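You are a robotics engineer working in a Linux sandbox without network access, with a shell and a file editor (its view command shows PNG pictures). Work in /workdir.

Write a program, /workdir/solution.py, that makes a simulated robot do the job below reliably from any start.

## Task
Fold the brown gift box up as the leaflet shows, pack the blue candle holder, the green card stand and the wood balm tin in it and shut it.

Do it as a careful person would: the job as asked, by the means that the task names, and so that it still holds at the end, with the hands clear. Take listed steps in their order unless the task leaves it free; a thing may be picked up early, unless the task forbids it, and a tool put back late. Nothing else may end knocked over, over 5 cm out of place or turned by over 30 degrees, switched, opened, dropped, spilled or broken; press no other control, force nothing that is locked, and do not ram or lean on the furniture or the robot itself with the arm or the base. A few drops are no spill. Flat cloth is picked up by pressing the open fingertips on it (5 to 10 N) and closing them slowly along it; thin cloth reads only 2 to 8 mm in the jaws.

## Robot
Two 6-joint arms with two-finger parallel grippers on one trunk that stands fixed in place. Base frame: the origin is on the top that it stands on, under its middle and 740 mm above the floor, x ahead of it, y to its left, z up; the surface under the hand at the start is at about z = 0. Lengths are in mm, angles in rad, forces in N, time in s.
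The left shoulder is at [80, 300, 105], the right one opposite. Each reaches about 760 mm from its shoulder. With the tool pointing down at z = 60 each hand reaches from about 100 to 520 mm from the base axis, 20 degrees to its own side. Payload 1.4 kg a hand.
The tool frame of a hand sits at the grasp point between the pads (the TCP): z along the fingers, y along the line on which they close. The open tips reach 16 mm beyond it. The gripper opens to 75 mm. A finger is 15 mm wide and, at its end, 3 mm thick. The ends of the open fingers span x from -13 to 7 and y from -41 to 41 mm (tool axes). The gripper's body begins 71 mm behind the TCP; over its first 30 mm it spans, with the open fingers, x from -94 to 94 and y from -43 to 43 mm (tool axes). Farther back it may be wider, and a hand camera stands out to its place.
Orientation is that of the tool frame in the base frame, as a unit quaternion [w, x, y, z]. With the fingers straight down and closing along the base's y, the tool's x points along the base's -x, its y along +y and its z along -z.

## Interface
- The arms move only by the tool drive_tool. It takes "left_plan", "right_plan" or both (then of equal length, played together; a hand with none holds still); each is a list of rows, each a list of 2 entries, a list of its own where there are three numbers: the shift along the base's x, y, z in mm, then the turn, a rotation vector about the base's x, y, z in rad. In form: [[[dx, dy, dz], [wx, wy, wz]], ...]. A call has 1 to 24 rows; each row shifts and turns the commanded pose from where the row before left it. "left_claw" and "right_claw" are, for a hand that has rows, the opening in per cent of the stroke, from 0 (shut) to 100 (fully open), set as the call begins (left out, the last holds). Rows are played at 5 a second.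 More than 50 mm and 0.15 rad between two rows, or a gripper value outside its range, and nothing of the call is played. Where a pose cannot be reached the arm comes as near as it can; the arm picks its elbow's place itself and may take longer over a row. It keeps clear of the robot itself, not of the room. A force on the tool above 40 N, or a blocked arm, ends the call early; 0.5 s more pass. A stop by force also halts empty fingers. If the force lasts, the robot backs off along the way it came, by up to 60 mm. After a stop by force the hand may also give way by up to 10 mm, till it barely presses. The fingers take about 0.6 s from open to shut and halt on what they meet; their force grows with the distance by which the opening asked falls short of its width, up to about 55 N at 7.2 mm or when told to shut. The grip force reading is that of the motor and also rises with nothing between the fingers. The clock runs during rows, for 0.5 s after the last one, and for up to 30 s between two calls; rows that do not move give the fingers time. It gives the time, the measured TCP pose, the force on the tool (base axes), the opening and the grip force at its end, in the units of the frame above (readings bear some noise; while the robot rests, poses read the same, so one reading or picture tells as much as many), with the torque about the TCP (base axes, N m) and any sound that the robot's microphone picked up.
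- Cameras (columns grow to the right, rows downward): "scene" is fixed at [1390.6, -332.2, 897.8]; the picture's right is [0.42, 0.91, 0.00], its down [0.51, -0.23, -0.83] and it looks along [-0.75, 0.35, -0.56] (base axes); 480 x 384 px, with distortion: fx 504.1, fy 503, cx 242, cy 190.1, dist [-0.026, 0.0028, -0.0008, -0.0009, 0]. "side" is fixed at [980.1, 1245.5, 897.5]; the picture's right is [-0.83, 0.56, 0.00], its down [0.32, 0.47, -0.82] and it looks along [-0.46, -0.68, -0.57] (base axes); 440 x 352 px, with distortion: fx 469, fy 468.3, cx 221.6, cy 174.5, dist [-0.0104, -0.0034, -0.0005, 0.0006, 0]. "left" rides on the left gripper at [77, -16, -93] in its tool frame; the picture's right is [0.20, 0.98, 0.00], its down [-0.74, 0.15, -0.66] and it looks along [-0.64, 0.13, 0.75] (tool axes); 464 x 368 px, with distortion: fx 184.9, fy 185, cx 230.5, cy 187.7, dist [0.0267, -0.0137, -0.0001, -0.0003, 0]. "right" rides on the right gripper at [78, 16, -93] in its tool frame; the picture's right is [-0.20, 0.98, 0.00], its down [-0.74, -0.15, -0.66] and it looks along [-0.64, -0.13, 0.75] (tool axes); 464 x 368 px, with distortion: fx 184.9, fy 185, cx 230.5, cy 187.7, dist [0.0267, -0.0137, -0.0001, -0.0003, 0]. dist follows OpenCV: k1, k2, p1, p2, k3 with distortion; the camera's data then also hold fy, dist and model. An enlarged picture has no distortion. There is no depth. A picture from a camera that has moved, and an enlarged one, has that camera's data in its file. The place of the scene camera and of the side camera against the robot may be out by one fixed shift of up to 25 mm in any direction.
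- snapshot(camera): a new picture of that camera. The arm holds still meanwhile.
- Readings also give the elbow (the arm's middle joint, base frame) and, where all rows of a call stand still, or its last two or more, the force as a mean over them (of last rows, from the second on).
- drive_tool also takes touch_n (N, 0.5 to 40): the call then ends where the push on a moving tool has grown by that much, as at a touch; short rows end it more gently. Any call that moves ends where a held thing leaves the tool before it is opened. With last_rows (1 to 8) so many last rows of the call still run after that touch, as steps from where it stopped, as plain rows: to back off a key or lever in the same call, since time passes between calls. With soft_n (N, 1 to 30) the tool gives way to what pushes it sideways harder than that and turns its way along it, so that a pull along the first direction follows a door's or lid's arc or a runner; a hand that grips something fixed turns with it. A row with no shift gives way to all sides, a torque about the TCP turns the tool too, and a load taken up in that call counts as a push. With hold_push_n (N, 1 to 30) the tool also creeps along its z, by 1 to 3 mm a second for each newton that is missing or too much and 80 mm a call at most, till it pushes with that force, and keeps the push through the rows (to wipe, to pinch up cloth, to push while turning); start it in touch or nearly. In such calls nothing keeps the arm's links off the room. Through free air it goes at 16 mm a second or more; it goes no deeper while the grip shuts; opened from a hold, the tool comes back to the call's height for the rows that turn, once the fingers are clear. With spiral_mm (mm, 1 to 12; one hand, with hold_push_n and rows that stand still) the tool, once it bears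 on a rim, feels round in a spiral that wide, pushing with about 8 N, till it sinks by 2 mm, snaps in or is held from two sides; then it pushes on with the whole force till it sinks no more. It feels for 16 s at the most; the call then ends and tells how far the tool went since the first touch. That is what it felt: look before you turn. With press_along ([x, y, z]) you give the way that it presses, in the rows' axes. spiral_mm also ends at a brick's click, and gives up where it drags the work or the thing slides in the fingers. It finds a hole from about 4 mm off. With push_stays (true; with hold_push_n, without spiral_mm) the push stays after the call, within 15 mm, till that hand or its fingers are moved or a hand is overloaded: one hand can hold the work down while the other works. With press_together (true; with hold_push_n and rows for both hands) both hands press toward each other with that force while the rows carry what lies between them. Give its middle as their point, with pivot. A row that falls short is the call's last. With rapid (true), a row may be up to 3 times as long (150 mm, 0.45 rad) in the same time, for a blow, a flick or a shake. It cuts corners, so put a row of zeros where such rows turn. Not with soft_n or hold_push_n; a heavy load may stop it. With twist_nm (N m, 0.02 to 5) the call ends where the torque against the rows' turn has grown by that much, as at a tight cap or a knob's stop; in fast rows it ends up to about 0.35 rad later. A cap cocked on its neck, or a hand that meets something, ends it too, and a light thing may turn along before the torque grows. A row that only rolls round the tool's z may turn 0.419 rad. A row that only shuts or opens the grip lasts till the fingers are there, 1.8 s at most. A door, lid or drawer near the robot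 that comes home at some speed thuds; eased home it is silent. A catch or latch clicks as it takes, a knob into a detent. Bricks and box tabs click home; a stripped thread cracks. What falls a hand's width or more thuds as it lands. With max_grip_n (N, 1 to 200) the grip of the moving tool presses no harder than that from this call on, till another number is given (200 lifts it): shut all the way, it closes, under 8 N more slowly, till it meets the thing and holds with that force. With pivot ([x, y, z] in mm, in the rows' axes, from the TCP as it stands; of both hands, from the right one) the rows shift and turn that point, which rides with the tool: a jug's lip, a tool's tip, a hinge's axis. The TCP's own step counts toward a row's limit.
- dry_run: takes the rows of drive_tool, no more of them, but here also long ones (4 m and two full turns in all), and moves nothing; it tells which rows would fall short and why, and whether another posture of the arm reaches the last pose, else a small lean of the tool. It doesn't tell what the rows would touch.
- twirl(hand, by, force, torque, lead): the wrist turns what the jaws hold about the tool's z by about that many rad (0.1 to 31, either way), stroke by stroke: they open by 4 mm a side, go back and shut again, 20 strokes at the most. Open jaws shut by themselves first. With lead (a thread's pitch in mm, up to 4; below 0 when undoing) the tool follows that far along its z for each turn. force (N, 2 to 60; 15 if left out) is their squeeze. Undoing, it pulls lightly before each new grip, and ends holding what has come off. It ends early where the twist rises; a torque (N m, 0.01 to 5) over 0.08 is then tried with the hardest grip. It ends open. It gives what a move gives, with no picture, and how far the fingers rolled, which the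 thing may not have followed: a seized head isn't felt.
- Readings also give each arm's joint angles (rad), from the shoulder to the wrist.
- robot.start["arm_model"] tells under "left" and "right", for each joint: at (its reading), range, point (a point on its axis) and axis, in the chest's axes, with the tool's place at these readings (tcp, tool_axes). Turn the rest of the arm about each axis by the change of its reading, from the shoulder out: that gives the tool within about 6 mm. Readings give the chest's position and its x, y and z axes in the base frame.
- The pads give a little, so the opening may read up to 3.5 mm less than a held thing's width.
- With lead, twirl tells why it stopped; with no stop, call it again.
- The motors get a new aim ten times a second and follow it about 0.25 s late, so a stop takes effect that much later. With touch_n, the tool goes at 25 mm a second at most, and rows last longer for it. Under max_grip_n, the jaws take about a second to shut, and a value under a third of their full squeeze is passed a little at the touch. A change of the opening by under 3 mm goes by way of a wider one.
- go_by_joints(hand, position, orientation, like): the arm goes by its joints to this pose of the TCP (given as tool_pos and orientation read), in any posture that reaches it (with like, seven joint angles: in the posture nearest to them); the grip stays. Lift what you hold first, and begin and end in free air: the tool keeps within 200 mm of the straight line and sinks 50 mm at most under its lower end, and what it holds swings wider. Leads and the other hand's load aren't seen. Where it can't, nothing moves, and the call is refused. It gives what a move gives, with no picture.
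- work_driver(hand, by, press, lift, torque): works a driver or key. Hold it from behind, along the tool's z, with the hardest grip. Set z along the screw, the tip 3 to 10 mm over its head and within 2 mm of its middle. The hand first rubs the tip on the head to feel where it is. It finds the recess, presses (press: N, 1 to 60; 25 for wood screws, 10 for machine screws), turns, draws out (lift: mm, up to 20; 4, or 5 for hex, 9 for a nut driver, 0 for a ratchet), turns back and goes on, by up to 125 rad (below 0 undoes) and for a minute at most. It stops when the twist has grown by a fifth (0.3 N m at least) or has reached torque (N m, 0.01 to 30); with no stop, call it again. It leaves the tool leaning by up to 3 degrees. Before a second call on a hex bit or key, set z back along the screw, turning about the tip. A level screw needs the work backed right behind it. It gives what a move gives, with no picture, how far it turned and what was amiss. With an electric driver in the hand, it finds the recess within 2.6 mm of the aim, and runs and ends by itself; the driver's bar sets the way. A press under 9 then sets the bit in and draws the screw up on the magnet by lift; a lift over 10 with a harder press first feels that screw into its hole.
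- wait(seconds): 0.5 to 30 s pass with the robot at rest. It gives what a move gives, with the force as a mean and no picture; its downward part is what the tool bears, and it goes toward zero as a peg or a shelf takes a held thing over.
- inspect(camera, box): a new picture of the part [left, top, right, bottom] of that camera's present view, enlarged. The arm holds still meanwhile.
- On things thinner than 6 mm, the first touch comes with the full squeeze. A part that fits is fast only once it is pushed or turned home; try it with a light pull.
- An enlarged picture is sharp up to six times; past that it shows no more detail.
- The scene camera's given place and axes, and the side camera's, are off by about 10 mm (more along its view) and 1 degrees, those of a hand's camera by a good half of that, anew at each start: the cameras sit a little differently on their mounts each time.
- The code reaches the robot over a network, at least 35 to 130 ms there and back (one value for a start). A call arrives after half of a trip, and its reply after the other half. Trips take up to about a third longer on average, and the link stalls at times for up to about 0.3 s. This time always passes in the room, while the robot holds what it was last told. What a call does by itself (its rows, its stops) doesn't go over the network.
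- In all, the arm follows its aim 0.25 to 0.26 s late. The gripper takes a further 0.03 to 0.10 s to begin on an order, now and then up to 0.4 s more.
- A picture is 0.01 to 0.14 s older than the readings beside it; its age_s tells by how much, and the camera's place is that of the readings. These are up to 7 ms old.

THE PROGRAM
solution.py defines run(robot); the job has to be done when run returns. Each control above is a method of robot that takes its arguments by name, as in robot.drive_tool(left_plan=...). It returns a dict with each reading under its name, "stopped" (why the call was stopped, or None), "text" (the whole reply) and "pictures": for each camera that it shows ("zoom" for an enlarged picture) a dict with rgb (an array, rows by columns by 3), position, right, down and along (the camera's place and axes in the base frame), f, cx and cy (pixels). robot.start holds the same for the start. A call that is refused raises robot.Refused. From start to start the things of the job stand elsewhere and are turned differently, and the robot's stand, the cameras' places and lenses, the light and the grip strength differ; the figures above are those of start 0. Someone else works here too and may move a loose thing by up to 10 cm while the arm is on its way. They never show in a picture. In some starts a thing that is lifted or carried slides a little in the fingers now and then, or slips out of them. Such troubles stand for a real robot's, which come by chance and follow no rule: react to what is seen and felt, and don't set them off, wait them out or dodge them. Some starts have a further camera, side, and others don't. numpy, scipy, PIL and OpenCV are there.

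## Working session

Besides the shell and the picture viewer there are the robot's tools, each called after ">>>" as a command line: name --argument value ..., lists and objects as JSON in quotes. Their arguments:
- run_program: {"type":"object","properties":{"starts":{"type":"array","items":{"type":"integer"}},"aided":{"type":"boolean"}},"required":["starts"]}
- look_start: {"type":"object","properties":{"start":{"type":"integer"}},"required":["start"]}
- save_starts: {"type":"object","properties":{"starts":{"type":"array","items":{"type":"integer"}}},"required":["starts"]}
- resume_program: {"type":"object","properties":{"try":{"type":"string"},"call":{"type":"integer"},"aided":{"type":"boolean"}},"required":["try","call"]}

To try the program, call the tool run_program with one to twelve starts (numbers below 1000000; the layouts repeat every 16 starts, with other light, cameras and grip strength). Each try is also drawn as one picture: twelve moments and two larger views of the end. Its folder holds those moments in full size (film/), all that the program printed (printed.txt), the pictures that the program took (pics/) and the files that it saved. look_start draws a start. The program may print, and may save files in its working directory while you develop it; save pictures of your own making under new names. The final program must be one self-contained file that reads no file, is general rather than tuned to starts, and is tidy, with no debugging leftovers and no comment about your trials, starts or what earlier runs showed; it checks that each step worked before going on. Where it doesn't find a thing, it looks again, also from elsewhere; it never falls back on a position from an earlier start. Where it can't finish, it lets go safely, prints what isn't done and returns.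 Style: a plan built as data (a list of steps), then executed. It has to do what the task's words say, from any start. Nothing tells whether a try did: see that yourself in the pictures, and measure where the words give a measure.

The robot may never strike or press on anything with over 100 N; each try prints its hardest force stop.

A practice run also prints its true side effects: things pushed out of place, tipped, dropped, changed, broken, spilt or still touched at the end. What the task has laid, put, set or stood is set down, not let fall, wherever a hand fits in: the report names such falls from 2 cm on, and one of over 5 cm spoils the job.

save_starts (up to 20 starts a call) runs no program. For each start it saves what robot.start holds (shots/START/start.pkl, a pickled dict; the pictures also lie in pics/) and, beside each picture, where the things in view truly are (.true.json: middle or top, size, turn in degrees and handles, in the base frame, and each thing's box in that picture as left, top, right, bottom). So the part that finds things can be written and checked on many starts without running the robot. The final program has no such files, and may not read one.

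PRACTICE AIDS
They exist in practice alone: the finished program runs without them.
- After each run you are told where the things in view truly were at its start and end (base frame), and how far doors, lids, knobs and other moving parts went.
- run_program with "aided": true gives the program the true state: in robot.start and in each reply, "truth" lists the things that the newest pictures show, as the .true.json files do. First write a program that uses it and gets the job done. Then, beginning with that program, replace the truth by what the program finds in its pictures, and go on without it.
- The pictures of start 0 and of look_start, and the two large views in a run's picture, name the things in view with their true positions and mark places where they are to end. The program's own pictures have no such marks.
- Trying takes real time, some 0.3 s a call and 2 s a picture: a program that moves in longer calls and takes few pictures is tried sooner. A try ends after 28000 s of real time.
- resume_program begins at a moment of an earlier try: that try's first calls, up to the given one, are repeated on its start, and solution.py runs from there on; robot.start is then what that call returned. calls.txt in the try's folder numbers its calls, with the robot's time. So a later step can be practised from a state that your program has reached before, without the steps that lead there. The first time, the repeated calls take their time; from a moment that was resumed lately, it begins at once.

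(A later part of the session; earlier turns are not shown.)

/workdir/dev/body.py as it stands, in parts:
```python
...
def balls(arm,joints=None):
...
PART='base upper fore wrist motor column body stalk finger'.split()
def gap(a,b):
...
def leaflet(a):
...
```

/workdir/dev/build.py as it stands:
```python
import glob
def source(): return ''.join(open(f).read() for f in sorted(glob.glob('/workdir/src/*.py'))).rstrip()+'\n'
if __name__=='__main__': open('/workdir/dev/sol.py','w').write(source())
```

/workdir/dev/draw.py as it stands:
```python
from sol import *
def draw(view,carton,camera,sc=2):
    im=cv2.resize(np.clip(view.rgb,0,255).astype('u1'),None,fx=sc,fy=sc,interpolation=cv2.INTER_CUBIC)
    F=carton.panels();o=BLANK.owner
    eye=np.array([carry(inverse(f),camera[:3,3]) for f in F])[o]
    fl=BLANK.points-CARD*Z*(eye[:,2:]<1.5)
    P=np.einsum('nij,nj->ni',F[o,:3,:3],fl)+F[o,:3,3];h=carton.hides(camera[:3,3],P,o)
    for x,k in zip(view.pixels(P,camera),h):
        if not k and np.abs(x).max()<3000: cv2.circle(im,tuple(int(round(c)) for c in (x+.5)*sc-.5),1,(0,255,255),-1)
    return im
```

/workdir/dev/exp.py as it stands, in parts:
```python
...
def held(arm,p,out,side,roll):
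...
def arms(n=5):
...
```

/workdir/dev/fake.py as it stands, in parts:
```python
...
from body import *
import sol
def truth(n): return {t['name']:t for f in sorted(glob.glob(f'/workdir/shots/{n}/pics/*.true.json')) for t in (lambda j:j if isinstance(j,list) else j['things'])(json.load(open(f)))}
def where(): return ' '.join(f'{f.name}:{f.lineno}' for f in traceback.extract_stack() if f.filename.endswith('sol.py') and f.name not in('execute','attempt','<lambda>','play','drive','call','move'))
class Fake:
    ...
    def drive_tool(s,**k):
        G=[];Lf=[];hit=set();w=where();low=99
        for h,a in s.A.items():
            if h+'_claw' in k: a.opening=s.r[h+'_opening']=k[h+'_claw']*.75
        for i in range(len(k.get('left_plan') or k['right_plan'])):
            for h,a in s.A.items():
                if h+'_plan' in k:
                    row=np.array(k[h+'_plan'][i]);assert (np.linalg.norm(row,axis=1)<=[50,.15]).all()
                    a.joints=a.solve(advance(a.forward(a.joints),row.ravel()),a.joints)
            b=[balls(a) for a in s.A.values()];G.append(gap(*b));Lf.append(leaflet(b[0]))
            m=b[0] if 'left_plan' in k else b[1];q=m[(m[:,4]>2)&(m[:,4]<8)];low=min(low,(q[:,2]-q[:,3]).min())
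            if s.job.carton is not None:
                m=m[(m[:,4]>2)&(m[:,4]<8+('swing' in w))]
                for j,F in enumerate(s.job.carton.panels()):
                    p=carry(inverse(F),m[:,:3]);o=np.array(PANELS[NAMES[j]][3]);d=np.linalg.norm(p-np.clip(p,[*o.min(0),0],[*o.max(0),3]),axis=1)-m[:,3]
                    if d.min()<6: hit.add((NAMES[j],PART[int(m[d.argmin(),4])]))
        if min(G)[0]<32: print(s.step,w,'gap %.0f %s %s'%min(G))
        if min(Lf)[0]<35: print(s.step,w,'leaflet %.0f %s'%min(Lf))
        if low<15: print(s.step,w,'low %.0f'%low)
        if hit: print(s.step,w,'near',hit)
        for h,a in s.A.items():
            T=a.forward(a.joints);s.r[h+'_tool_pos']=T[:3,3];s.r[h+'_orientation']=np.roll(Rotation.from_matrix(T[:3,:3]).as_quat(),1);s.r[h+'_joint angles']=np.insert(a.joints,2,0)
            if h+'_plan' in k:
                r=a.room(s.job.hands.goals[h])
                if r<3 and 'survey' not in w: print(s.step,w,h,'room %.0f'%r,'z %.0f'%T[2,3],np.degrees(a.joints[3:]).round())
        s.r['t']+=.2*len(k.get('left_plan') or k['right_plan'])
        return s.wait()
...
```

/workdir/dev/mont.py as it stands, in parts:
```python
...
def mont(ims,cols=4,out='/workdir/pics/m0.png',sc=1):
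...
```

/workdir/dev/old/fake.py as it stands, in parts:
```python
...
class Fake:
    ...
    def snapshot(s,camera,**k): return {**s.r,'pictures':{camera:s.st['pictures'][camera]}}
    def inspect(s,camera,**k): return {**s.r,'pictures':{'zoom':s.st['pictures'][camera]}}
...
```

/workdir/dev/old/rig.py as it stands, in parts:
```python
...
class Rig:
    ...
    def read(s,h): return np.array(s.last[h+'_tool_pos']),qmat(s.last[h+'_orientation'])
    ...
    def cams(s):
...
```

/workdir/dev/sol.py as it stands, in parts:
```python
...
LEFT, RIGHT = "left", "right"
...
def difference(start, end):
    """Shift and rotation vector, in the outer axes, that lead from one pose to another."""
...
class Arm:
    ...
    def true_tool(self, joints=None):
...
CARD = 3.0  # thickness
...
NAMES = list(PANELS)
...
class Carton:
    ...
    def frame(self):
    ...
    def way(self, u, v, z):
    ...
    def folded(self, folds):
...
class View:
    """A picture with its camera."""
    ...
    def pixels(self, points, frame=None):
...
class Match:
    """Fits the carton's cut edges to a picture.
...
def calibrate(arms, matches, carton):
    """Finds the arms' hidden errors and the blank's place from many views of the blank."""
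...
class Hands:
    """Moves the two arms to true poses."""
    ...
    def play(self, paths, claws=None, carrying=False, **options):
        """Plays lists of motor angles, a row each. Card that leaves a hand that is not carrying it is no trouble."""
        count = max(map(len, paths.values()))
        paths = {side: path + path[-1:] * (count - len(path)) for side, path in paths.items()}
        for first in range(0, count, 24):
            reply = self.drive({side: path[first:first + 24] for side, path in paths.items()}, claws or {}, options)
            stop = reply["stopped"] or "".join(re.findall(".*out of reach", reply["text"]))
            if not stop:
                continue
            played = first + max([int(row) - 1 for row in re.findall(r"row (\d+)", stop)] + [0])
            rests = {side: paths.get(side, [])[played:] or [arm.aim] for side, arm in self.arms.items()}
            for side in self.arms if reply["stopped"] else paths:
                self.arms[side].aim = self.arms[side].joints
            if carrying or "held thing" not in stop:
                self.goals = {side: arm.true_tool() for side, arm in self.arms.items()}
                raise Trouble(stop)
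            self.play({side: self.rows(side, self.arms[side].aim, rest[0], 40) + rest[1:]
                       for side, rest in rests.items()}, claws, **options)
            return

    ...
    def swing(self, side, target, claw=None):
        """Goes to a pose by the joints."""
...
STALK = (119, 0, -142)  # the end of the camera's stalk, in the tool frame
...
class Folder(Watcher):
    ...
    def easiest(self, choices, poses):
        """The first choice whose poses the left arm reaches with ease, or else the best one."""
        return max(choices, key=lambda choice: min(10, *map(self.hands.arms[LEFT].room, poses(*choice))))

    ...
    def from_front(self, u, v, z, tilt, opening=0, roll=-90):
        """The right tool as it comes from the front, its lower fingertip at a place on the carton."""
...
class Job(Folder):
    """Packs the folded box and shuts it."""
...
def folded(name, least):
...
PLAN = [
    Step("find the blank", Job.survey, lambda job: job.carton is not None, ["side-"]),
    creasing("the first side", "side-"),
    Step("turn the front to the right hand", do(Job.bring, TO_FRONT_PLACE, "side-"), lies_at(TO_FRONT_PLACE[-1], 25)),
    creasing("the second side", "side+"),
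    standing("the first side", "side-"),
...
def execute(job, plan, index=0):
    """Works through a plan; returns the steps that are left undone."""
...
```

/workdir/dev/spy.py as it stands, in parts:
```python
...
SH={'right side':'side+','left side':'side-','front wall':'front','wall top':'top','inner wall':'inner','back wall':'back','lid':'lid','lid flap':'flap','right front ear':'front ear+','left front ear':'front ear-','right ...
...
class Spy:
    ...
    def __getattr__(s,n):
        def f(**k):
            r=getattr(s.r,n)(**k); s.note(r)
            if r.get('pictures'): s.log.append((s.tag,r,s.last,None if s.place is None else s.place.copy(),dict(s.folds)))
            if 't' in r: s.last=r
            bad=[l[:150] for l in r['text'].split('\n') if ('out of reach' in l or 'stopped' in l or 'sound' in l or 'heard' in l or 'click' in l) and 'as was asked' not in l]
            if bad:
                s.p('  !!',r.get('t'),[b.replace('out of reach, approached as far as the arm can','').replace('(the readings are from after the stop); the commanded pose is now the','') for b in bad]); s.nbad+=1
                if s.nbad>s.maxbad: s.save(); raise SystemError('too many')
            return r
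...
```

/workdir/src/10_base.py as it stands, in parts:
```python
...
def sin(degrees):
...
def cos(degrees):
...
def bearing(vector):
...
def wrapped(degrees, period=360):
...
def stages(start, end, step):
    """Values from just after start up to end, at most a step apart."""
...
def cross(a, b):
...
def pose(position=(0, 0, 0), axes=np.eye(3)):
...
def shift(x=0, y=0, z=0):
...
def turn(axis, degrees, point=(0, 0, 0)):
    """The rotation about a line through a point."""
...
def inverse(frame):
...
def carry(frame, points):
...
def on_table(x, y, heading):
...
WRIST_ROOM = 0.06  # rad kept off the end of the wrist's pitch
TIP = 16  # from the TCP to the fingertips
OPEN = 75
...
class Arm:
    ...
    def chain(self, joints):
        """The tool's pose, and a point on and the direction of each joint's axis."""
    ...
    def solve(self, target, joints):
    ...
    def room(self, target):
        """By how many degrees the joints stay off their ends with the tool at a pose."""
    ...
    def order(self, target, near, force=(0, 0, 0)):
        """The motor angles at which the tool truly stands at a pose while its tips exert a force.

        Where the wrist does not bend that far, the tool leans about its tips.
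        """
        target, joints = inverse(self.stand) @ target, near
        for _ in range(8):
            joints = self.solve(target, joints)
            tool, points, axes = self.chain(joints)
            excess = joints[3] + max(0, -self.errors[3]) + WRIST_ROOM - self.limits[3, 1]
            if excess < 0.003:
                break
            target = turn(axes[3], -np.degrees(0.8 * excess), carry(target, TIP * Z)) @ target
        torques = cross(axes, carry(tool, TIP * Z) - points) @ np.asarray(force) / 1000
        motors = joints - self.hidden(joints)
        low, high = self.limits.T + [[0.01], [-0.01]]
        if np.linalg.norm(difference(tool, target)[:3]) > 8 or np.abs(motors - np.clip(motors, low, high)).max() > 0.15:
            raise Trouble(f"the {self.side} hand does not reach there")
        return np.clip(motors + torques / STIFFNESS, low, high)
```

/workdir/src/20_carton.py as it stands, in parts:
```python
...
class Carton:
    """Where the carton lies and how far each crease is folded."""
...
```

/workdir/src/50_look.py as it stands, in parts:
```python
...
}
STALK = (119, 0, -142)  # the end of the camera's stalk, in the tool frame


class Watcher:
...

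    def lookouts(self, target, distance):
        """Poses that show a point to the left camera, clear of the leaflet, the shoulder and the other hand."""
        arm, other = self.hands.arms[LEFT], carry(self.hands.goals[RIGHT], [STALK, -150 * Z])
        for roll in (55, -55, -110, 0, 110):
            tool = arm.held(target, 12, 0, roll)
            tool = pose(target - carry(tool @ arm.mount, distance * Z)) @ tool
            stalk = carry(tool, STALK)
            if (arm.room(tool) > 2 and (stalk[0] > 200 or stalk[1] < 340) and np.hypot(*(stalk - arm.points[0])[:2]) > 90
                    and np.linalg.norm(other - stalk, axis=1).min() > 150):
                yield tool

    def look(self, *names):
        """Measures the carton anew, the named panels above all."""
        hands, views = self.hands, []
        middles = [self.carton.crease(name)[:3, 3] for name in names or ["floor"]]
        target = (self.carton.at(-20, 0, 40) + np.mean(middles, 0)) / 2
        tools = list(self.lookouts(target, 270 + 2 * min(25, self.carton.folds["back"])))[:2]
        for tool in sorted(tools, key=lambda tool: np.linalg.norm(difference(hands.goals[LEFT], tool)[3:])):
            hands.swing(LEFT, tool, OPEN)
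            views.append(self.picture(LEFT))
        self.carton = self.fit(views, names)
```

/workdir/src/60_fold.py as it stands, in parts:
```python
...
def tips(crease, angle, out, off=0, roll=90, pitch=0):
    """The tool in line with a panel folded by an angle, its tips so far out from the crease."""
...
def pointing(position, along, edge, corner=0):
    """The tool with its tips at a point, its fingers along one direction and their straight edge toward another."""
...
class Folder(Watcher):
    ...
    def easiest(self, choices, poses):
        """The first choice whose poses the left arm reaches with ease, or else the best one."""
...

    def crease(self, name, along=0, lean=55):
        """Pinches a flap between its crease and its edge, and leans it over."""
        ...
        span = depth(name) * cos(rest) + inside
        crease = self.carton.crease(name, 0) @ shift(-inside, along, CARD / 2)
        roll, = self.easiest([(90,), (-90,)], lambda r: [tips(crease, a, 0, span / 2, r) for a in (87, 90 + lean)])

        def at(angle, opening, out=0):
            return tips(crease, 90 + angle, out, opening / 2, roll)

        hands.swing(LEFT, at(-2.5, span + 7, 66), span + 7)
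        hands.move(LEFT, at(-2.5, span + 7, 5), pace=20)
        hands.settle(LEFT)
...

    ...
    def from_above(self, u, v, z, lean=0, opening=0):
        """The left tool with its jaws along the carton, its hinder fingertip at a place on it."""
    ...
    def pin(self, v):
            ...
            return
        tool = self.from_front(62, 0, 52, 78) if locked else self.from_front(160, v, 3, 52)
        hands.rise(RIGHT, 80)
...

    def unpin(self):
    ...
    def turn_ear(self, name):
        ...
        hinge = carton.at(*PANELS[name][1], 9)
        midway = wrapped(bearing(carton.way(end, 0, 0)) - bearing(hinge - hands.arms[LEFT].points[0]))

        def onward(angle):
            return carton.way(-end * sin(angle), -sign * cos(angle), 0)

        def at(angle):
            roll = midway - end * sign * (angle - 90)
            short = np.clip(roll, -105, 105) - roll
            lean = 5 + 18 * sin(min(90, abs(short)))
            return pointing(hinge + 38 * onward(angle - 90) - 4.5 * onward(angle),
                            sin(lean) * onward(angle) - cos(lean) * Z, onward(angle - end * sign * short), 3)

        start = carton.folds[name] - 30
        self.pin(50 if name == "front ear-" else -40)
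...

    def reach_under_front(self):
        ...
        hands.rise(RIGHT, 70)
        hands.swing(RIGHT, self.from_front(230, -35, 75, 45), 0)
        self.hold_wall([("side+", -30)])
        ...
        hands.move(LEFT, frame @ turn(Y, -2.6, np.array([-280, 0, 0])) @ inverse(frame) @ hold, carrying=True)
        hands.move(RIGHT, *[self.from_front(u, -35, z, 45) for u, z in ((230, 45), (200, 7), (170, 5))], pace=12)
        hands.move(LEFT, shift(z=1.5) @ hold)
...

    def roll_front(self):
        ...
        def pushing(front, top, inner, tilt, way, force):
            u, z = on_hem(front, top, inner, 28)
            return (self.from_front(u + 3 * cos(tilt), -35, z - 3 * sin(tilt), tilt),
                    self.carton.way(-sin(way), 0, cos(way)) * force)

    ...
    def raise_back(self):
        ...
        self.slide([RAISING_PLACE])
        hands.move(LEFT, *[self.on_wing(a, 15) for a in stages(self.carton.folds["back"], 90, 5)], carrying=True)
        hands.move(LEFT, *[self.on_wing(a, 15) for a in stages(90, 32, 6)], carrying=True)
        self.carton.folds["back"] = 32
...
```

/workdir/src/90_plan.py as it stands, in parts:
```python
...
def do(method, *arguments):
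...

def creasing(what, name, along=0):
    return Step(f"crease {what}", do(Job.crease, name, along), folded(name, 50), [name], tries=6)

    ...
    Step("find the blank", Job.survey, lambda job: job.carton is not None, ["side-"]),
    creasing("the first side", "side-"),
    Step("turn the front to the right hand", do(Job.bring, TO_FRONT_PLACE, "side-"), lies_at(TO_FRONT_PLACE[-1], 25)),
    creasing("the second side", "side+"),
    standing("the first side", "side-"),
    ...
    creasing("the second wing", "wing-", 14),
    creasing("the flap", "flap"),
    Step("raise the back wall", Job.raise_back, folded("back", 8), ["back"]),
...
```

```bash
cd /workdir; sed -i 's/^import sol$/import sol; sol.STIFFNESS=sol.STIFFNESS*1e6/' dev/fake.py; cat > /tmp/a.py <<'E'
import sys; sys.path.insert(0,'/workdir/dev')
from exp import *
from body import *
A=arms(5);a=A[LEFT];print(np.degrees(a.limits).round().tolist(),np.degrees(a.home).round())
J=Job.__new__(Job);J.carton=Carton((370,325,-103));r=A[RIGHT]
RB=[balls(r,r.order(T,r.home)) for T in(J.from_front(160,-40,3,52),J.from_front(160,50,3,52),J.from_front(160,-40,3,52,0,90),J.from_front(160,50,3,52,0,90))]
for tg in((290,215,20),(375,335,20),(335,345,20),(415,325,20),(360,290,20),(370,225,30)):
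  print(tg)
  for roll in(-110,-80,-55,-25,0,25,55,80,110):
    o=''
    for lean in(12,22,32):
        t=a.held(np.array(tg),lean,0,roll);t=pose(tg-carry(t@a.mount@turn(X,-10),260*Z))@t
        b=balls(a,a.solve(t,a.home))
        o+=f' | {t[:3,3].round().astype(int)} r{a.room(t):.0f} lf{leaflet(b)[0]:.0f} st{np.hypot(*(carry(t,STALK)-a.points[0])[:2]):.0f}'+(' g'+','.join('%.0f'%gap(b,x)[0] for x in RB) if tg[1]==335 else '')
    print(roll,o)
  if tg[1]==335: break
E
python3 /tmp/a.py
```

```text
[[-148.0, 173.0], [-88.0, 118.0], [2.0, 175.0], [-88.0, 88.0], [2.0, 178.0], [-118.0, 118.0]] [ 0. 25. 73. 82. 90.  1.]
(290, 215, 20)
-110  | [335 329  92] r-14 lf85 st348 | [323 333  92] r-17 lf83 st321 | [311 338  89] r-21 lf81 st297
-80  | [274 343  79] r14 lf70 st269 | [265 347  68] r9 lf40 st254 | [258 349  55] r3 lf13 st244
-55  | [223 330  70] r26 lf-5 st188 | [216 332  51] r24 lf-20 st183 | [213 334  32] r15 lf-20 st182
-25  | [175 287  64] r24 lf57 st81 | [170 289  40] r21 lf52 st91 | [169 290  16] r12 lf50 st99
0  | [156 237  63] r24 lf42 st42 | [151 239  40] r22 lf-1 st62 | [150 239  15] r12 lf-36 st75
25  | [160 184  68] r27 lf43 st125 | [154 186  48] r26 lf-2 st127 | [151 187  27] r16 lf-36 st132
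55  | [192 130  79] r30 lf65 st228 | [184 133  67] r33 lf32 st219 | [177 135  54] r23 lf-12 st214
80  | [237 103  89] r17 lf82 st304 | [226 107  87] r14 lf55 st284 | [216 111  82] r10 lf19 st269
110  | [300  99 102] r-6 lf88 st374 | [286 105 110] r-8 lf74 st342 | [271 110 114] r-11 lf46 st311
(375, 335, 20)
-110  | [364 457  92] r-9 lf78 st404 g149,209,158,211 | [351 456  92] r-10 lf77 st374 g150,209,159,211 | [339 454  89] r-12 lf76 st345 g151,207,160,211
-80  | [303 442  79] r21 lf58 st311 g149,203,158,216 | [294 441  68] r19 lf24 st291 g150,201,159,217 | [286 441  55] r17 lf-9 st275 g151,201,159,217
-55  | [263 408  70] r35 lf-6 st217 g142,173,144,193 | [256 407  51] r32 lf-20 st203 g132,171,136,194 | [253 406  32] r19 lf-20 st195 g125,171,130,196
-25  | [240 348  64] r34 lf33 st93 g105,138,108,162 | [235 348  40] r27 lf19 st82 g98,135,102,163 | [233 347  16] r15 lf21 st79 g91,133,97,165
0  | [246 295  63] r34 lf83 st46 g59,106,64,133 | [240 294  40] r28 lf77 st30 g57,106,62,135 | [239 294  15] r16 lf73 st26 g57,107,61,137
25  | [273 249  68] r35 lf88 st143 g17,59,18,88 | [266 248  48] r33 lf88 st133 g8,63,10,85 | [263 248  27] r21 lf80 st128 g11,69,13,91
55  | [326 215  79] r34 lf88 st264 g17,26,31,36 | [317 214  67] r42 lf88 st248 g-9,22,26,24 | [310 213  54] r30 lf83 st236 g-12,21,10,13
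80  | [378 211  89] r22 lf88 st352 g47,39,37,50 | [366 210  87] r21 lf88 st328 g36,21,20,49 | [355 208  82] r19 lf88 st307 g25,11,10,47
110  | [436 236 102] r-3 lf87 st435 g106,52,83,52 | [421 234 110] r-4 lf88 st400 g95,51,75,51 | [405 233 114] r-5 lf88 st366 g84,49,66,50
```

```bash
cd /workdir; python3 dev/mont.py 017 0:12 4 0.8
```

```text
(no output)
```

View /workdir/pics/m0.png

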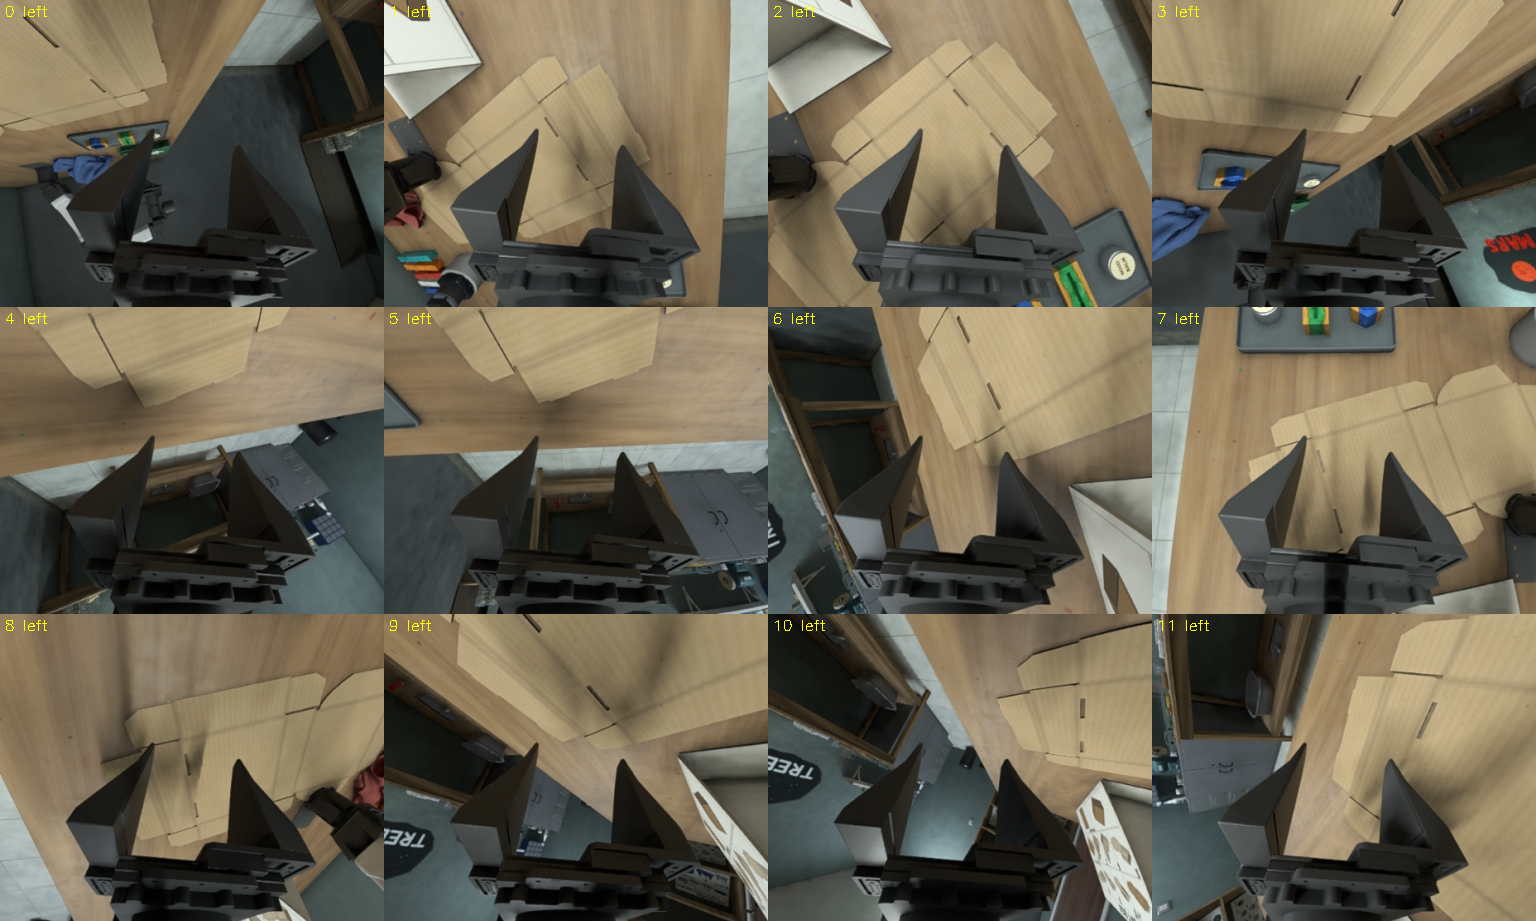

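```bash
cd /workdir; cat > /tmp/a.py <<'E'
import sys; sys.path.insert(0,'/workdir/dev')
from exp import *
from body import *
A=arms(5);a=A[LEFT]
J=Job.__new__(Job);J.carton=Carton((370,325,-103));r=A[RIGHT]
RB=[balls(r,r.order(T,r.home)) for T in(J.from_front(160,-40,3,52),J.from_front(160,50,3,52),J.from_front(160,-40,3,52,0,90),J.from_front(160,50,3,52,0,90))]
for tg in((290,215,20),(460,220,20),(335,345,20),(415,325,20),(360,290,20),(370,225,30)):
  print(tg)
  for roll,aside in((-85,-8),(-60,-5),(0,0),(60,10),(85,12)):
    o=''
    for lean in(8,18):
        t=a.held(np.array(tg),lean,aside,roll);t=pose(tg-carry(t@a.mount@turn(X,20),265*Z))@t
        b=balls(a,a.solve(t,a.home))
        o+=f' | {t[:3,3].round().astype(int)} {((t@a.mount)[:2,3]-tg[:2]).round().astype(int)} r{a.room(t):.0f} lf{leaflet(b)[0]:.0f} st{np.hypot(*(carry(t,STALK)-a.points[0])[:2]):.0f}'+(' g'+','.join('%.0f'%gap(b,x)[0] for x in RB) if tg[1]>280 else '')
    print(roll,o)
E
python3 /tmp/a.py
```

```text
(290, 215, 20)
-85  | [278 259 168] [-13 138] r6 lf88 st259 | [255 268 161] [-49 151] r13 lf84 st227
-60  | [268 250 169] [-58 120] r8 lf88 st195 | [245 259 161] [-94 133] r15 lf69 st167
0  | [253 224 170] [-126   26] r8 lf88 st70 | [230 233 161] [-162   39] r16 lf78 st25
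60  | [251 184 167] [-103 -103] r7 lf88 st222 | [228 193 160] [-138  -90] r14 lf65 st196
85  | [256 176 166] [ -68 -128] r6 lf84 st279 | [233 185 161] [-104 -115] r12 lf58 st249
(460, 220, 20)
-85  | [442 262 168] [-34 134] r6 lf88 st395 | [417 267 161] [-72 141] r23 lf88 st354
-60  | [433 251 169] [-76 109] r5 lf88 st330 | [408 256 161] [-114  117] r22 lf88 st289
0  | [422 224 170] [-128    6] r3 lf88 st233 | [397 229 161] [-166   13] r21 lf88 st188
60  | [427 183 167] [ -86 -117] r3 lf88 st350 | [402 188 160] [-123 -110] r21 lf88 st312
85  | [433 176 166] [ -48 -137] r5 lf88 st412 | [408 181 161] [ -85 -130] r22 lf88 st374
(335, 345, 20)
-85  | [303 377 168] [-79 113] r9 lf81 st285 g146,206,154,219 | [278 373 161] [-117  107] r17 lf67 st250 g146,199,155,207
-60  | [299 365 169] [-110   75] r9 lf82 st220 g145,192,153,209 | [274 361 161] [-148   69] r18 lf36 st187 g145,184,153,198
0  | [299 335 170] [-122  -40] r9 lf82 st104 g144,160,145,177 | [273 331 161] [-160  -46] r19 lf82 st59 g134,155,137,181
60  | [317 299 167] [ -39 -140] r8 lf85 st245 g111,120,119,141 | [292 295 160] [ -76 -146] r17 lf85 st215 g86,118,117,122
85  | [325 295 166] [   4 -145] r8 lf85 st304 g135,114,114,144 | [300 290 161] [ -34 -151] r16 lf86 st271 g104,105,104,131
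(415, 325, 20)
-85  | [386 360 168] [-68 120] r9 lf83 st349 g144,193,152,197 | [361 358 161] [-106  117] r23 lf83 st310 g144,183,153,194
-60  | [381 348 169] [-102   85] r9 lf84 st283 g143,176,151,179 | [355 346 161] [-141   83] r23 lf84 st245 g143,168,152,176
0  | [378 319 170] [-125  -28] r8 lf84 st181 g143,145,150,147 | [352 317 161] [-163  -31] r22 lf84 st136 g140,137,136,142
60  | [393 281 167] [ -52 -136] r7 lf86 st305 g137,109,109,132 | [367 279 160] [ -89 -139] r21 lf86 st270 g101,93,93,124
85  | [400 276 166] [ -10 -145] r8 lf86 st367 g141,121,121,116 | [375 274 161] [ -48 -148] r21 lf87 st330 g124,98,98,116
(360, 290, 20)
-85  | [335 328 168] [-55 127] r9 lf85 st302 g142,172,151,181 | [310 329 161] [-94 128] r19 lf84 st266 g143,167,150,176
-60  | [328 317 169] [-93  95] r9 lf86 st237 g139,155,140,170 | [303 317 161] [-131   97] r20 lf78 st202 g129,150,133,165
0  | [322 287 170] [-127  -15] r9 lf86 st125 g118,120,117,138 | [297 288 161] [-166  -14] r20 lf86 st80 g108,116,109,138
60  | [333 248 167] [ -66 -130] r9 lf88 st261 g85,93,92,115 | [308 249 160] [-103 -129] r19 lf88 st229 g62,99,98,109
85  | [340 242 166] [ -25 -143] r8 lf88 st321 g107,80,80,113 | [315 243 161] [ -63 -142] r18 lf88 st287 g78,78,77,115
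(370, 225, 30)
-85  | [353 267 178] [-29 135] r7 lf88 st317 | [329 273 171] [-66 144] r19 lf88 st280
-60  | [344 257 179] [-72 112] r7 lf88 st252 | [320 263 171] [-109  121] r19 lf88 st216
0  | [333 230 180] [-128   11] r7 lf88 st144 | [308 236 171] [-165   20] r19 lf88 st99
60  | [335 190 177] [ -90 -114] r6 lf88 st275 | [311 196 170] [-127 -105] r18 lf88 st242
85  | [341 182 176] [ -53 -135] r6 lf88 st336 | [317 188 171] [ -90 -126] r17 lf88 st301
```

```bash
cd /workdir; python3 - <<'E'
s=open('/workdir/src/50_look.py').read()
a=s.index('    def lookouts(');b=s.index('    def look(self')
s=s[:a]+'''    def lookout(self, target, distance, posture):
        """The left tool where its camera sees a point well clear of the fingers."""
        arm = self.hands.arms[LEFT]
        tool = arm.held(target, *posture)
        return pose(target - carry(tool @ arm.mount @ turn(X, 20), distance * Z)) @ tool

'''+s[b:]
s=s.replace('''STALK = (119, 0, -142)  # the end of the camera's stalk, in the tool frame
''','''# Pairs of postures (lean out, lean aside, roll) from which the left hand looks; the later ones are second looks.
LOOKOUTS = [[(12, -8, -70), (12, 12, 70)], [(8, -18, -40), (8, 22, 40)], [(14, 10, -95), (14, -8, 95)]]
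''')
s=s.replace("tools = list(self.lookouts(target, 270 + 2 * min(25, self.carton.folds[\"back\"])))[:2]","tools = [self.lookout(target, 260, posture) for posture in LOOKOUTS[0]]")
open('/workdir/src/50_look.py','w').write(s)
E
python3 dev/build.py; python3 dev/fake.py 5 99 1; echo; python3 dev/fake.py 2,3,12,8,13 3 1
```

```text
turn the second back ear in: the left hand does not reach there
6 let_go:853 let_go:654 left room 3 z 213 [ 84.  81. -75.]
7 turn_ear:896 swing:624 left room -2 z 86 [81. 88. 28.]
7 turn_ear:898 gap 24 body body
7 turn_ear:899 gap 24 body body
8 turn_ear:896 swing:624 leaflet 5 body
8 turn_ear:897 leaflet -18 body
8 turn_ear:898 leaflet -18 body
9 turn_ear:898 gap 3 body body
9 turn_ear:899 gap 8 body body
10 roll_front:950 gap 13 finger body
10 roll_front:951 gap -1 body body
10 roll_front:952 gap -7 body body
10 roll_front:953 gap 15 body body
10 look:716 swing:624 gap 21 stalk body
11 lock_front:967 swing:624 gap 14 stalk body
11 look:716 swing:624 gap 32 stalk body
12 turn_ear:895 pin:843 swing:624 gap 20 stalk motor
12 turn_ear:896 swing:624 left room -16 z 86 [66. 89.  5.]
12 turn_ear:899 left room 2 z 86 [84. 87. 38.]
16 crease:773 left room -4 z 31 [ 84. 134.  48.]
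16 look:716 swing:624 leaflet 27 stalk
18 raise_back:997 slide:808 left room -1 z 31 [ 83.  74. -11.]
18 raise_back:998 leaflet 28 wrist
18 raise_back:998 near {('side-', 'stalk')}
18 raise_back:999 leaflet 28 wrist
18 raise_back:999 near {('side-', 'stalk')}
22 shut:1108 tuck:1093 near {('flap', 'body')}
22 shut:1109 tuck:1093 near {('wing-', 'body'), ('flap', 'body'), ('wing-', 'column')}
22 shut:1111 low 13
22 shut:1114 swing:624 leaflet 35 upper
22 shut:1115 leaflet 30 upper
22 shut:1118 leaflet 27 upper
22 shut:1123 low 10
22 shut:1125 low 13
22 shut:1125 low 9
22 shut:1126 low 12

 5 681 s 389 calls 80 pictures

1 crease:768 swing:624 left room -3 z 83 [79. 92. 19.]
1 crease:778 left room -0 z 85 [81. 90. 17.]

 2 130 s 81 calls 30 pictures

 3 133 s 81 calls 30 pictures

 12 133 s 81 calls 30 pictures
1 crease:768 swing:624 left room -398 z 83 [70. 92. 35.]
crease the first side: the left hand does not reach there
2 bring:823 hold_wall:789 swing:624 left room -2 z 87 [79. 90. 38.]

 8 126 s 80 calls 30 pictures
1 crease:768 swing:624 left room 3 z 84 [84. 92. 18.]

 13 130 s 81 calls 30 pictures
```

```bash
cd /workdir; python3 - <<'E'
s=open('/workdir/src/10_base.py').read()
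a=s.index('        for _ in range(8):\n            joints = self.solve(target, joints)');b=s.index('        torques = cross(')
s=s[:a]+'''        for _ in range(12):
            joints = self.solve(target, near)
            tool, points, axes = self.chain(joints)
            excess = joints[3] + max(0, -self.errors[3]) + WRIST_ROOM - self.limits[3, 1]
            if joints[2] > STRETCHED:
                excess = max(excess, 0.04)
            if excess < 0.003:
                break
            target = turn(axes[3], -np.degrees(min(0.1, 0.6 * excess)), carry(target, TIP * Z)) @ target
'''+s[b:]
s=s.replace("target, joints = inverse(self.stand) @ target, near","target = inverse(self.stand) @ target")
s=s.replace("TIP = 16 ","STRETCHED = 2.55  # rad of the elbow, past which the arm is too nearly straight\nTIP = 16 ")
s=s.replace("Where the wrist does not bend that far, the tool leans about its tips.","Where the arm does not bend or stretch that far, the tool leans about its tips.")
open('/workdir/src/10_base.py','w').write(s)

s=open('/workdir/src/60_fold.py').read()
s=s.replace("def crease(self, name, along=0, lean=55):","def crease(self, name, alongs, lean=55):")
s=s.replace('''        crease = self.carton.crease(name, 0) @ shift(-inside, along, CARD / 2)
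        roll, = self.easiest([(90,), (-90,)], lambda r: [tips(crease, a, 0, span / 2, r) for a in (87, 90 + lean)])

        def at(angle, opening, out=0):
            return tips(crease, 90 + angle, out, opening / 2, roll)
''','''        crease = self.carton.crease(name, 0) @ shift(-inside, 0, CARD / 2)
        along, roll = self.easiest([(a, r) for a in alongs for r in (90, -90)], lambda a, r: [
            tips(crease @ shift(y=a), angle, 0, span / 2, r) for angle in (87, 90 + lean)])

        def at(angle, opening, out=0):
            return tips(crease @ shift(y=along), 90 + angle, out, opening / 2, roll)
''')
a=s.index("        midway = wrapped(");b=s.index("        start = carton.folds[name] - 30")
s=s[:a]+'''
        def onward(angle):
            return carton.way(-end * sin(angle), -sign * cos(angle), 0)

        def at(angle):
            lean = np.interp(angle, (0, 90, 180), (5, 0, 20) if sign > 0 else (10, 0, 5))
            edge = sign * onward(np.clip(angle - 90, *sorted((0, 90 * sign))))
            return pointing(hinge + 38 * onward(angle - 90) - 4.5 * onward(angle),
                            sin(lean) * onward(angle) - cos(lean) * Z, edge, 2)

'''+s[b:]
s=s.replace("u + 3 * cos(tilt), -35,","u + 3 * cos(tilt), -45,").replace("(230, -35, 75, 45)","(230, -45, 75, 45)").replace("(u, -35, z, 45)","(u, -45, z, 45)")
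import re
s=re.sub(r"from_above\((\w+), 30,",r"from_above(\1, 36,",s)
s=s.replace('''self.from_above(64, 36, 70, 0, 30))
''','''self.from_above(64, 36, 70, 0, 30))
        self.unpin()
''')
s=s.replace('self.carton.folds["back"], 90, 5)], carrying=True)','self.carton.folds["back"], 85, 5)], carrying=True)').replace("stages(90, 32, 6)","stages(85, 32, 6)")
s=s.replace("self.from_front(160, v, 3, 52)","self.from_front(168, v, 3, 52)")
open('/workdir/src/60_fold.py','w').write(s)
s=open('/workdir/src/90_plan.py').read()
s=s.replace("def creasing(what, name, along=0):","def creasing(what, name, *alongs):").replace("do(Job.crease, name, along)","do(Job.crease, name, alongs)")
s=s.replace('side", "side-"),\n    Step','side", "side-", 0, -25, -45),\n    Step').replace('creasing("the second side", "side+")','creasing("the second side", "side+", 0)').replace('"flap", "flap")','"flap", "flap", 0)').replace('creasing("the flap", "flap")','creasing("the flap", "flap", 0)')
open('/workdir/src/90_plan.py','w').write(s)
s=open('/workdir/dev/fake.py').read()
s=s.replace("hit=set()","hit={}").replace("if d.min()<6: hit.add((NAMES[j],PART[int(m[d.argmin(),4])]))","k2=NAMES[j]+'/'+PART[int(m[d.argmin(),4])]\n                    if d.min()<6: hit[k2]=min(hit.get(k2,9),round(d.min()))")
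open('/workdir/dev/fake.py','w').write(s)
E
python3 dev/build.py; python3 dev/fake.py 5 99 1; echo; python3 dev/fake.py 8 3 1; python3 - <<'E'
import sys; sys.path.insert(0,'/workdir/dev')
from fake import *
for n in range(20):
    T=truth(n);print(n,[(np.round(t['centre'][:2]).astype(int).tolist(),t['yaw']) for k,t in T.items() if 'leaflet' in k or 'tray' in k],end='; ')
print(list(truth(5)))
E
```

```text
6 turn_ear:898 swing:627 left room -439 z 86 [ 77.  94. -23.]
6 turn_ear:899 left room -3 z 24 [ 78.  94. -23.]
7 turn_ear:898 swing:627 left room -4 z 86 [82. 87.  1.]
9 turn_ear:899 leaflet 30 stalk
9 turn_ear:900 gap 12 body body
10 roll_front:952 gap 12 body body
10 roll_front:953 gap -1 body body
10 roll_front:954 gap -8 body body
10 roll_front:955 gap 15 body body
12 turn_ear:898 swing:627 left room -4 z 86 [ 81.  89. -27.]
16 crease:777 left room -4 z 31 [ 84. 134.  48.]
16 look:719 swing:627 leaflet 27 stalk
17 crease:777 low 8
17 crease:777 near {'lid/body': 5, 'wing-/body': 3}
18 raise_back:1000 slide:812 left room -1 z 31 [ 84.  74. -11.]
18 raise_back:1001 leaflet 32 wrist
18 raise_back:1001 low 13
18 raise_back:1002 leaflet 33 wrist
22 shut:1111 tuck:1096 near {'flap/body': 1}
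22 shut:1112 tuck:1096 near {'flap/body': -13, 'wing-/column': 2, 'wing-/body': -7}
22 shut:1114 low 13
22 shut:1117 swing:627 leaflet 34 upper
22 shut:1118 leaflet 29 upper
22 shut:1121 leaflet 27 upper
22 shut:1126 low 10
22 shut:1128 low 13
22 shut:1128 low 9
22 shut:1129 low 12

 5 690 s 384 calls 80 pictures

1 crease:772 swing:627 left room -9 z 83 [80. 92. 37.]
1 crease:782 left room -2 z 85 [82. 90. 36.]
2 bring:827 hold_wall:793 swing:627 left room -2 z 87 [82. 90. 37.]

 8 132 s 81 calls 30 pictures
0 []; 1 []; 2 []; 3 []; 4 []; 5 []; 6 []; 7 []; 8 []; 9 []; 10 []; 11 []; 12 []; 13 []; 14 []; 15 []; 16 []; 17 []; 18 []; 19 []; ['brown gift box', 'blue candle holder', 'brown gift box inside', 'green card stand', 'wood balm tin', 'folded green t-shirt', 'brown gift box front wall', 'brown gift box wall top', 'brown gift box inner wall', 'brown gift box right front ear', 'brown gift box right side', 'brown gift box left front ear', 'brown gift box left side', 'blue t-shirt', 'brown gift box back wall']
```

```bash
cd /workdir
cat > /tmp/a.py <<'E'
import sys; sys.path.insert(0,'/workdir/dev')
from exp import *
from body import *
A=arms(5);a=A[LEFT];r=A[RIGHT]
c=Carton((240,228,-145))
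for roll in(90,-90):
  for an in(87,110,130,145):
    T=tips(c.crease('flap',0)@shift(-5,0,1.5),an,0,22,roll);j=a.order(T,a.home);b=balls(a,j);q=b[(b[:,4]>2)&(b[:,4]<8)]
    print(roll,an,round(a.room(T)),np.degrees(j).round(),difference(T,a.true_tool(j)).round(2),round((q[:,2]-q[:,3]).min()))
E
python3 /tmp/a.py; sed -n 775,778p dev/sol.py
```

```text
90 87 12 [-19.  40.  76.  68.  89. 106.] [ 0.  0. -0.  0. -0. -0.] 82
90 110 10 [-16.  19. 108.  33.  97. 108.] [-0. -0. -0.  0. -0. -0.] 82
90 130 10 [-12.   9. 132.   2. 105. 108.] [ 0. -0. -0. -0. -0. -0.] 63
90 145 13 [ -9.  20. 157. -65. 111. 105.] [-2.  -0.3 -3.4  0.  -0.3 -0. ] 9
-90 87 14 [ -9.  48.  61.  74.  89. -64.] [ 0.  0. -0.  0. -0. -0.] 82
-90 110 49 [ -4.  27.  97.  38. 100. -60.] [-0.  0.  0. -0. -0.  0.] 82
-90 130 55 [  1.  17. 120.   8. 112. -61.] [-0.  0. -0.  0. -0.  0.] 63
-90 145 41 [  5.  16. 134. -18. 122. -64.] [-0.  0. -0.  0. -0.  0.] 43
        hands.move(LEFT, at(-2.5, span + 7), force=down, pace=4)
        hands.move(LEFT, *[at(-2.5, span - 1)] * 3, force=down, claw=0, max_grip_n=18)
        hands.move(LEFT, *[at(angle, span - 2) for angle in stages(0, lean, 5)], force=down)
        self.carton.folds[name] = 30 if rest < 25 else 70
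```

```bash
cd /workdir; sed -i 's/if joints\[2\] > STRETCHED:/if joints[2] > STRETCHED and joints[3] > 0.5:/' src/10_base.py; sed -i 's/min(10, \*map(self.hands/min(13, *map(self.hands/' src/60_fold.py
cat > dev/harness.py <<'E'
"""development harness: run = make(...).  out.txt: a line an attempt; trace.txt: a line a call; data.pkl: pictures + truth; state.pkl: for resume"""
import os; os.environ['OMP_NUM_THREADS']=os.environ['OPENBLAS_NUM_THREADS']='1'
import sys,pickle,traceback,time,shutil,copy
import sol
from sol import *
from spy import SH
cv2.setNumThreads(1)
I=lambda v:' '.join('%.0f'%x for x in v)
def short(k): return k.replace('front ear','fe').replace('back ear','be').replace('side','s').replace('wing','w')
def where(n=2): return ' '.join([f'{f.name}:{f.lineno}' for f in traceback.extract_stack() if f.filename.endswith('sol.py') and f.name not in('execute','attempt','<lambda>','play','drive','call','move','swing','claw','wait')][:n])
def stream(path):
    with open(path,'rb') as f:
        while True:
            try: yield pickle.load(f)
            except EOFError: return
class Spy:
    def __init__(s,robot):
        s.r=robot;s.start=robot.start;s.Refused=robot.Refused;s.f=open('out.txt','w');s.tr=open('trace.txt','w');s.job=None;s.t=0;s.n=0
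        s.folds={};s.place=None;s.tilt=0;s.things={};s.shown={};s.note(robot.start);s.G=np.eye(4)
    def p(s,*a): print(*a,file=s.f,flush=True);print('#',*a,file=s.tr,flush=True)
    def note(s,r):
        s.fresh=set()
        for t in r.get('truth') or []:
            s.things[t['name']]=t;k=SH.get(t['name'][15:])
            if 'moves' in t and k: s.folds[k]=t['now'];s.fresh.add(k)
            if t['name']=='brown gift box': s.place=np.array([*t['centre'][:2],wrapped(t['yaw']-90)]);s.tilt=t['tilt']
    def state(s,shown,tol=1.5):
        if s.place is None: return ''
        ch={k:v for k,v in sorted(s.folds.items()) if abs(v-shown.get(k,0))>tol};shown.update(ch)
        return f"| {I(s.place)}{' t%d'%s.tilt if s.tilt else ''} "+' '.join(f'{short(k)}={v:.0f}' for k,v in ch.items())
    def truth(s):
        if s.place is None: return None
        F=s.G@on_table(*s.place);return Carton([*F[:2,3],bearing(F[:,0])]).folded(s.folds)
    def __getattr__(s,n):
        def f(**k):
            r=getattr(s.r,n)(**k);s.n+=1;s.note(r);s.t=r.get('t',s.t)
            if r.get('pictures'): s.pic=list(r['pictures'].values())[0]
            return r
        return f
def pack(p): return {**p,'rgb':cv2.imencode('.png',np.asarray(p['rgb']))[1]}
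def unpack(p): return {**p,'rgb':cv2.imdecode(p['rgb'],1)}
def make(vision='truth',last=99,src=None,at=None,first=None,film=(),patch=None):
    def run(robot):
        g=Spy(robot);t0=time.time();shutil.copy(sol.__file__,'sol_used.py');data=open('data.pkl','wb');states=open('state.pkl','wb');shots=open('film.pkl','wb');shown={};cams={}
        def dump(f,x): pickle.dump(x,f);f.flush()
        def zoom(tag):
            for cam in('scene','side'):
                try:
                    if cam not in cams: cams[cam]=View(robot.snapshot(camera=cam)['pictures'][cam]);g.n+=1
                except robot.Refused: continue
                v=cams[cam];p=g.truth().at(-20,0,50);(x,y),(H,W)=v.pixels(p),v.rgb.shape[:2];a=min(210*v.focal[0]/np.linalg.norm(p-v.frame[:3,3]),W/2-1);b=a*H/W;x=np.clip(x,a,W-a);y=np.clip(y,b,H-b)
                g.inspect(camera=cam,box=[int(round(q)) for q in(x-a,y-b,x+a,y+b)]);dump(shots,(tag,cam,pack(g.pic)))
        def call(H,control,**k):
            r=Hands.call(H,control,**k)
            if control!='wait':
                o=f'{g.n} {g.t:.0f} {where()}';M=(j.carton.frame if j.carton else np.eye(4))[:3,:3].T
                for h,A in H.arms.items():
                    if h+'_plan' in k: o+=f" {h[0].upper()} {I(M@(carry(A.true_tool(),16*Z)-carry(H.goals[h],16*Z)))} F {I(M@A.force)} o{A.opening:.0f}"
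                bad=[l[:110] for l in r['text'].split('\n') if 'out of reach' in l or l.startswith('stopped') or 'heard' in l]
                print(o,g.state(g.shown),*bad,file=g.tr,flush=True)
                if bad and 'click' not in bad[0]: g.p('  !!',g.n,where(),*[b.replace('out of reach, approached as far as the arm can','') for b in bad])
                if any(f in where(3) for f in film) and 'look' not in where(3): zoom(f'{g.n} {where(1)}')
            return r
        class H2(Hands): pass
        H2.call=call
        def diff(c):
            t=g.truth()
            if t is None: return ''
            e=c.place-t.place;e[2]=wrapped(e[2]);bad={short(k):round(c.folds[k]-t.folds[k]) for k in t.folds if abs(c.folds[k]-t.folds[k])>7}
            return f' ERR {I(e)} {bad}' if np.abs(e/[3.5,3.5,1.6]).max()>1 or bad else ''
        class J(Job):
            def picture(s,side,*a):
                v=Job.picture(s,side,*a);v.raw=(side,pack(g.pic),v.joints,{h:(A.joints,A.opening) for h,A in s.hands.arms.items()});return v
            def log(s,kind,views,*a): dump(data,dict(kind=kind,where=where(),n=g.n,step=s.step,args=a,views=[v.raw for v in views],prior=copy.deepcopy(s.carton),truth=g.truth(),G=g.G,things={k:t for k,t in g.things.items() if 'gift' not in k},arms=s.hands.arms))
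            def learn(s,views):
                s.log('learn',views);t=g.truth()
                if vision=='truth':
                    M=[Match(v,t,camera=(12,.04)) for v in views];c=calibrate(list(s.hands.arms.values()),[m for m in M if m.share>.55],t);g.p('shares',I([100*m.share for m in M]))
                else: c=Job.learn(s,views)
                if t is not None:
                    g.p('gauge',(c.place-t.place).round(1))
                    if np.abs(c.place-t.place).max()<15: g.G=on_table(*c.place[:2],(c.place[2]+t.place[2])/2)@inverse(t.frame)
                return c
            def fit(s,views,names,*a):
                s.log('fit',views,names,*a)
                if vision=='truth': return g.truth()
                return Job.fit(s,views,names,*a)
            if vision=='truth' or not hasattr(Job,'find'):
              def find(s,thing):
                for tg,d,ps in(((340,-10,20),290,LOOKOUTS[0]),(None,190,[(20,0,0)])):
                    V=[]
                    for p in ps:
                        s.hands.swing(LEFT,s.lookout(np.array(tg or (*g.things[thing.name]['centre'][:2],20)),d,(24,*p[1:])),75);V.append(s.picture(LEFT))
                    s.log('find',V,thing)
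                t=g.things[thing.name];return (*carry(g.G,t['centre'])[:2],t.get('yaw',0))
        if src:
            st=[e for e in stream(f'/workdir/runs/{src}/state.pkl') if e['n']==at][0];j=J.__new__(J);vars(j).update(st['job']);j.hands=H2.__new__(H2);vars(j.hands).update(st['hands'],robot=g)
            g.G,g.n,g.folds,g.things=st['G'],at,{**st['folds'],**g.folds},{**st['things'],**g.things};start=st['index'] if first is None else first;shown.update(g.folds)
        else: j=J(g);j.hands.__class__=H2;start=0
        if patch: patch(j,g)
        real=sol.attempt
        def attempt(job,step):
            job.step=i=[id(x) for x in PLAN].index(id(step));c=time.process_time()
            try: return real(job,step)
            finally:
                k=job.carton
                g.p(f'{i} {step.what[:22]} n{g.n} t{g.t:.0f} c{time.process_time()-c:.0f}',g.state(shown)+diff(k) if g.place is not None and k else k and f"{I(k.place)} "+' '.join(f'{short(n)}={k.folds[n]:.0f}' for n in step.watched))
                dump(states,dict(n=g.n,index=i,G=g.G,folds=g.folds,things=g.things,job={a:b for a,b in vars(job).items() if a!='hands'},hands={a:b for a,b in vars(job.hands).items() if a!='robot'}))
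        sol.attempt=attempt;sol.print=lambda *a:g.p('  >',*[str(x)[:120] for x in a])
        try:
            left=execute(j,PLAN[:last],start);g.p('LEFT UNDONE '+left[0].what if left else 'DONE')
        except Exception:
            e=traceback.format_exc().split('\n');g.p(*[l[-45:] for l in e if 'File' in l][2:],e[-2])
        g.p('real',round(time.time()-t0),'cpu',round(time.process_time()))
    return run
E
cat > dev/film.py <<'E'
"""python3 dev/film.py RUN cam slice cols scale"""
import sys,glob; sys.path.insert(0,'/workdir/dev')
from harness import *
from mont import mont
d=glob.glob('/workdir/runs/'+sys.argv[1])[0]
ims=[(t,unpack(p)['rgb']) for t,c,p in stream(d+'/film.pkl') if sys.argv[2] in(c,'both')]
print(len(ims));a=sys.argv[3]
mont(eval('ims['+a+']') if ':' in a else [m for m in ims if int(m[0].split()[0]) in eval('['+a+']')],int(sys.argv[4]),sc=float(sys.argv[5]))
E
cat > o <<'E'
#!/bin/bash
cd /workdir; n=${1:-$(ls -d runs/* | tail -1 | cut -c6-8)}; for d in runs/${n}*; do echo "== $d"; cut -c1-190 $d/out.txt; tail -3 $d/printed.txt; done; true
E
cat > solution.py <<'E'
import sys; sys.path.insert(0,'/workdir/dev')
from harness import *
run=make()
E
python3 dev/build.py; python3 dev/fake.py 5 99 1 | grep -v '^22'; python3 -c "import solution"
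```

```text
6 turn_ear:898 swing:627 left room -439 z 86 [ 77.  94. -23.]
6 turn_ear:899 left room -3 z 24 [ 79.  94. -23.]
7 turn_ear:898 swing:627 left room -4 z 86 [82. 87.  1.]
9 turn_ear:899 leaflet 30 stalk
9 turn_ear:900 gap 12 body body
10 roll_front:952 gap 12 body body
10 roll_front:953 gap -1 body body
10 roll_front:954 gap -8 body body
10 roll_front:955 gap 15 body body
12 turn_ear:898 swing:627 left room -4 z 86 [ 81.  89. -27.]
16 crease:777 left room -4 z 31 [ 84. 134.  48.]
16 look:719 swing:627 leaflet 27 stalk
17 crease:772 swing:627 left room -2 z 83 [ 81.  89. -64.]
18 raise_back:1000 slide:812 left room -1 z 31 [ 84.  74. -11.]
18 raise_back:1001 leaflet 28 wrist
18 raise_back:1001 near {'side-/stalk': 5}
18 raise_back:1002 leaflet 29 wrist

 5 683 s 384 calls 80 pictures
```

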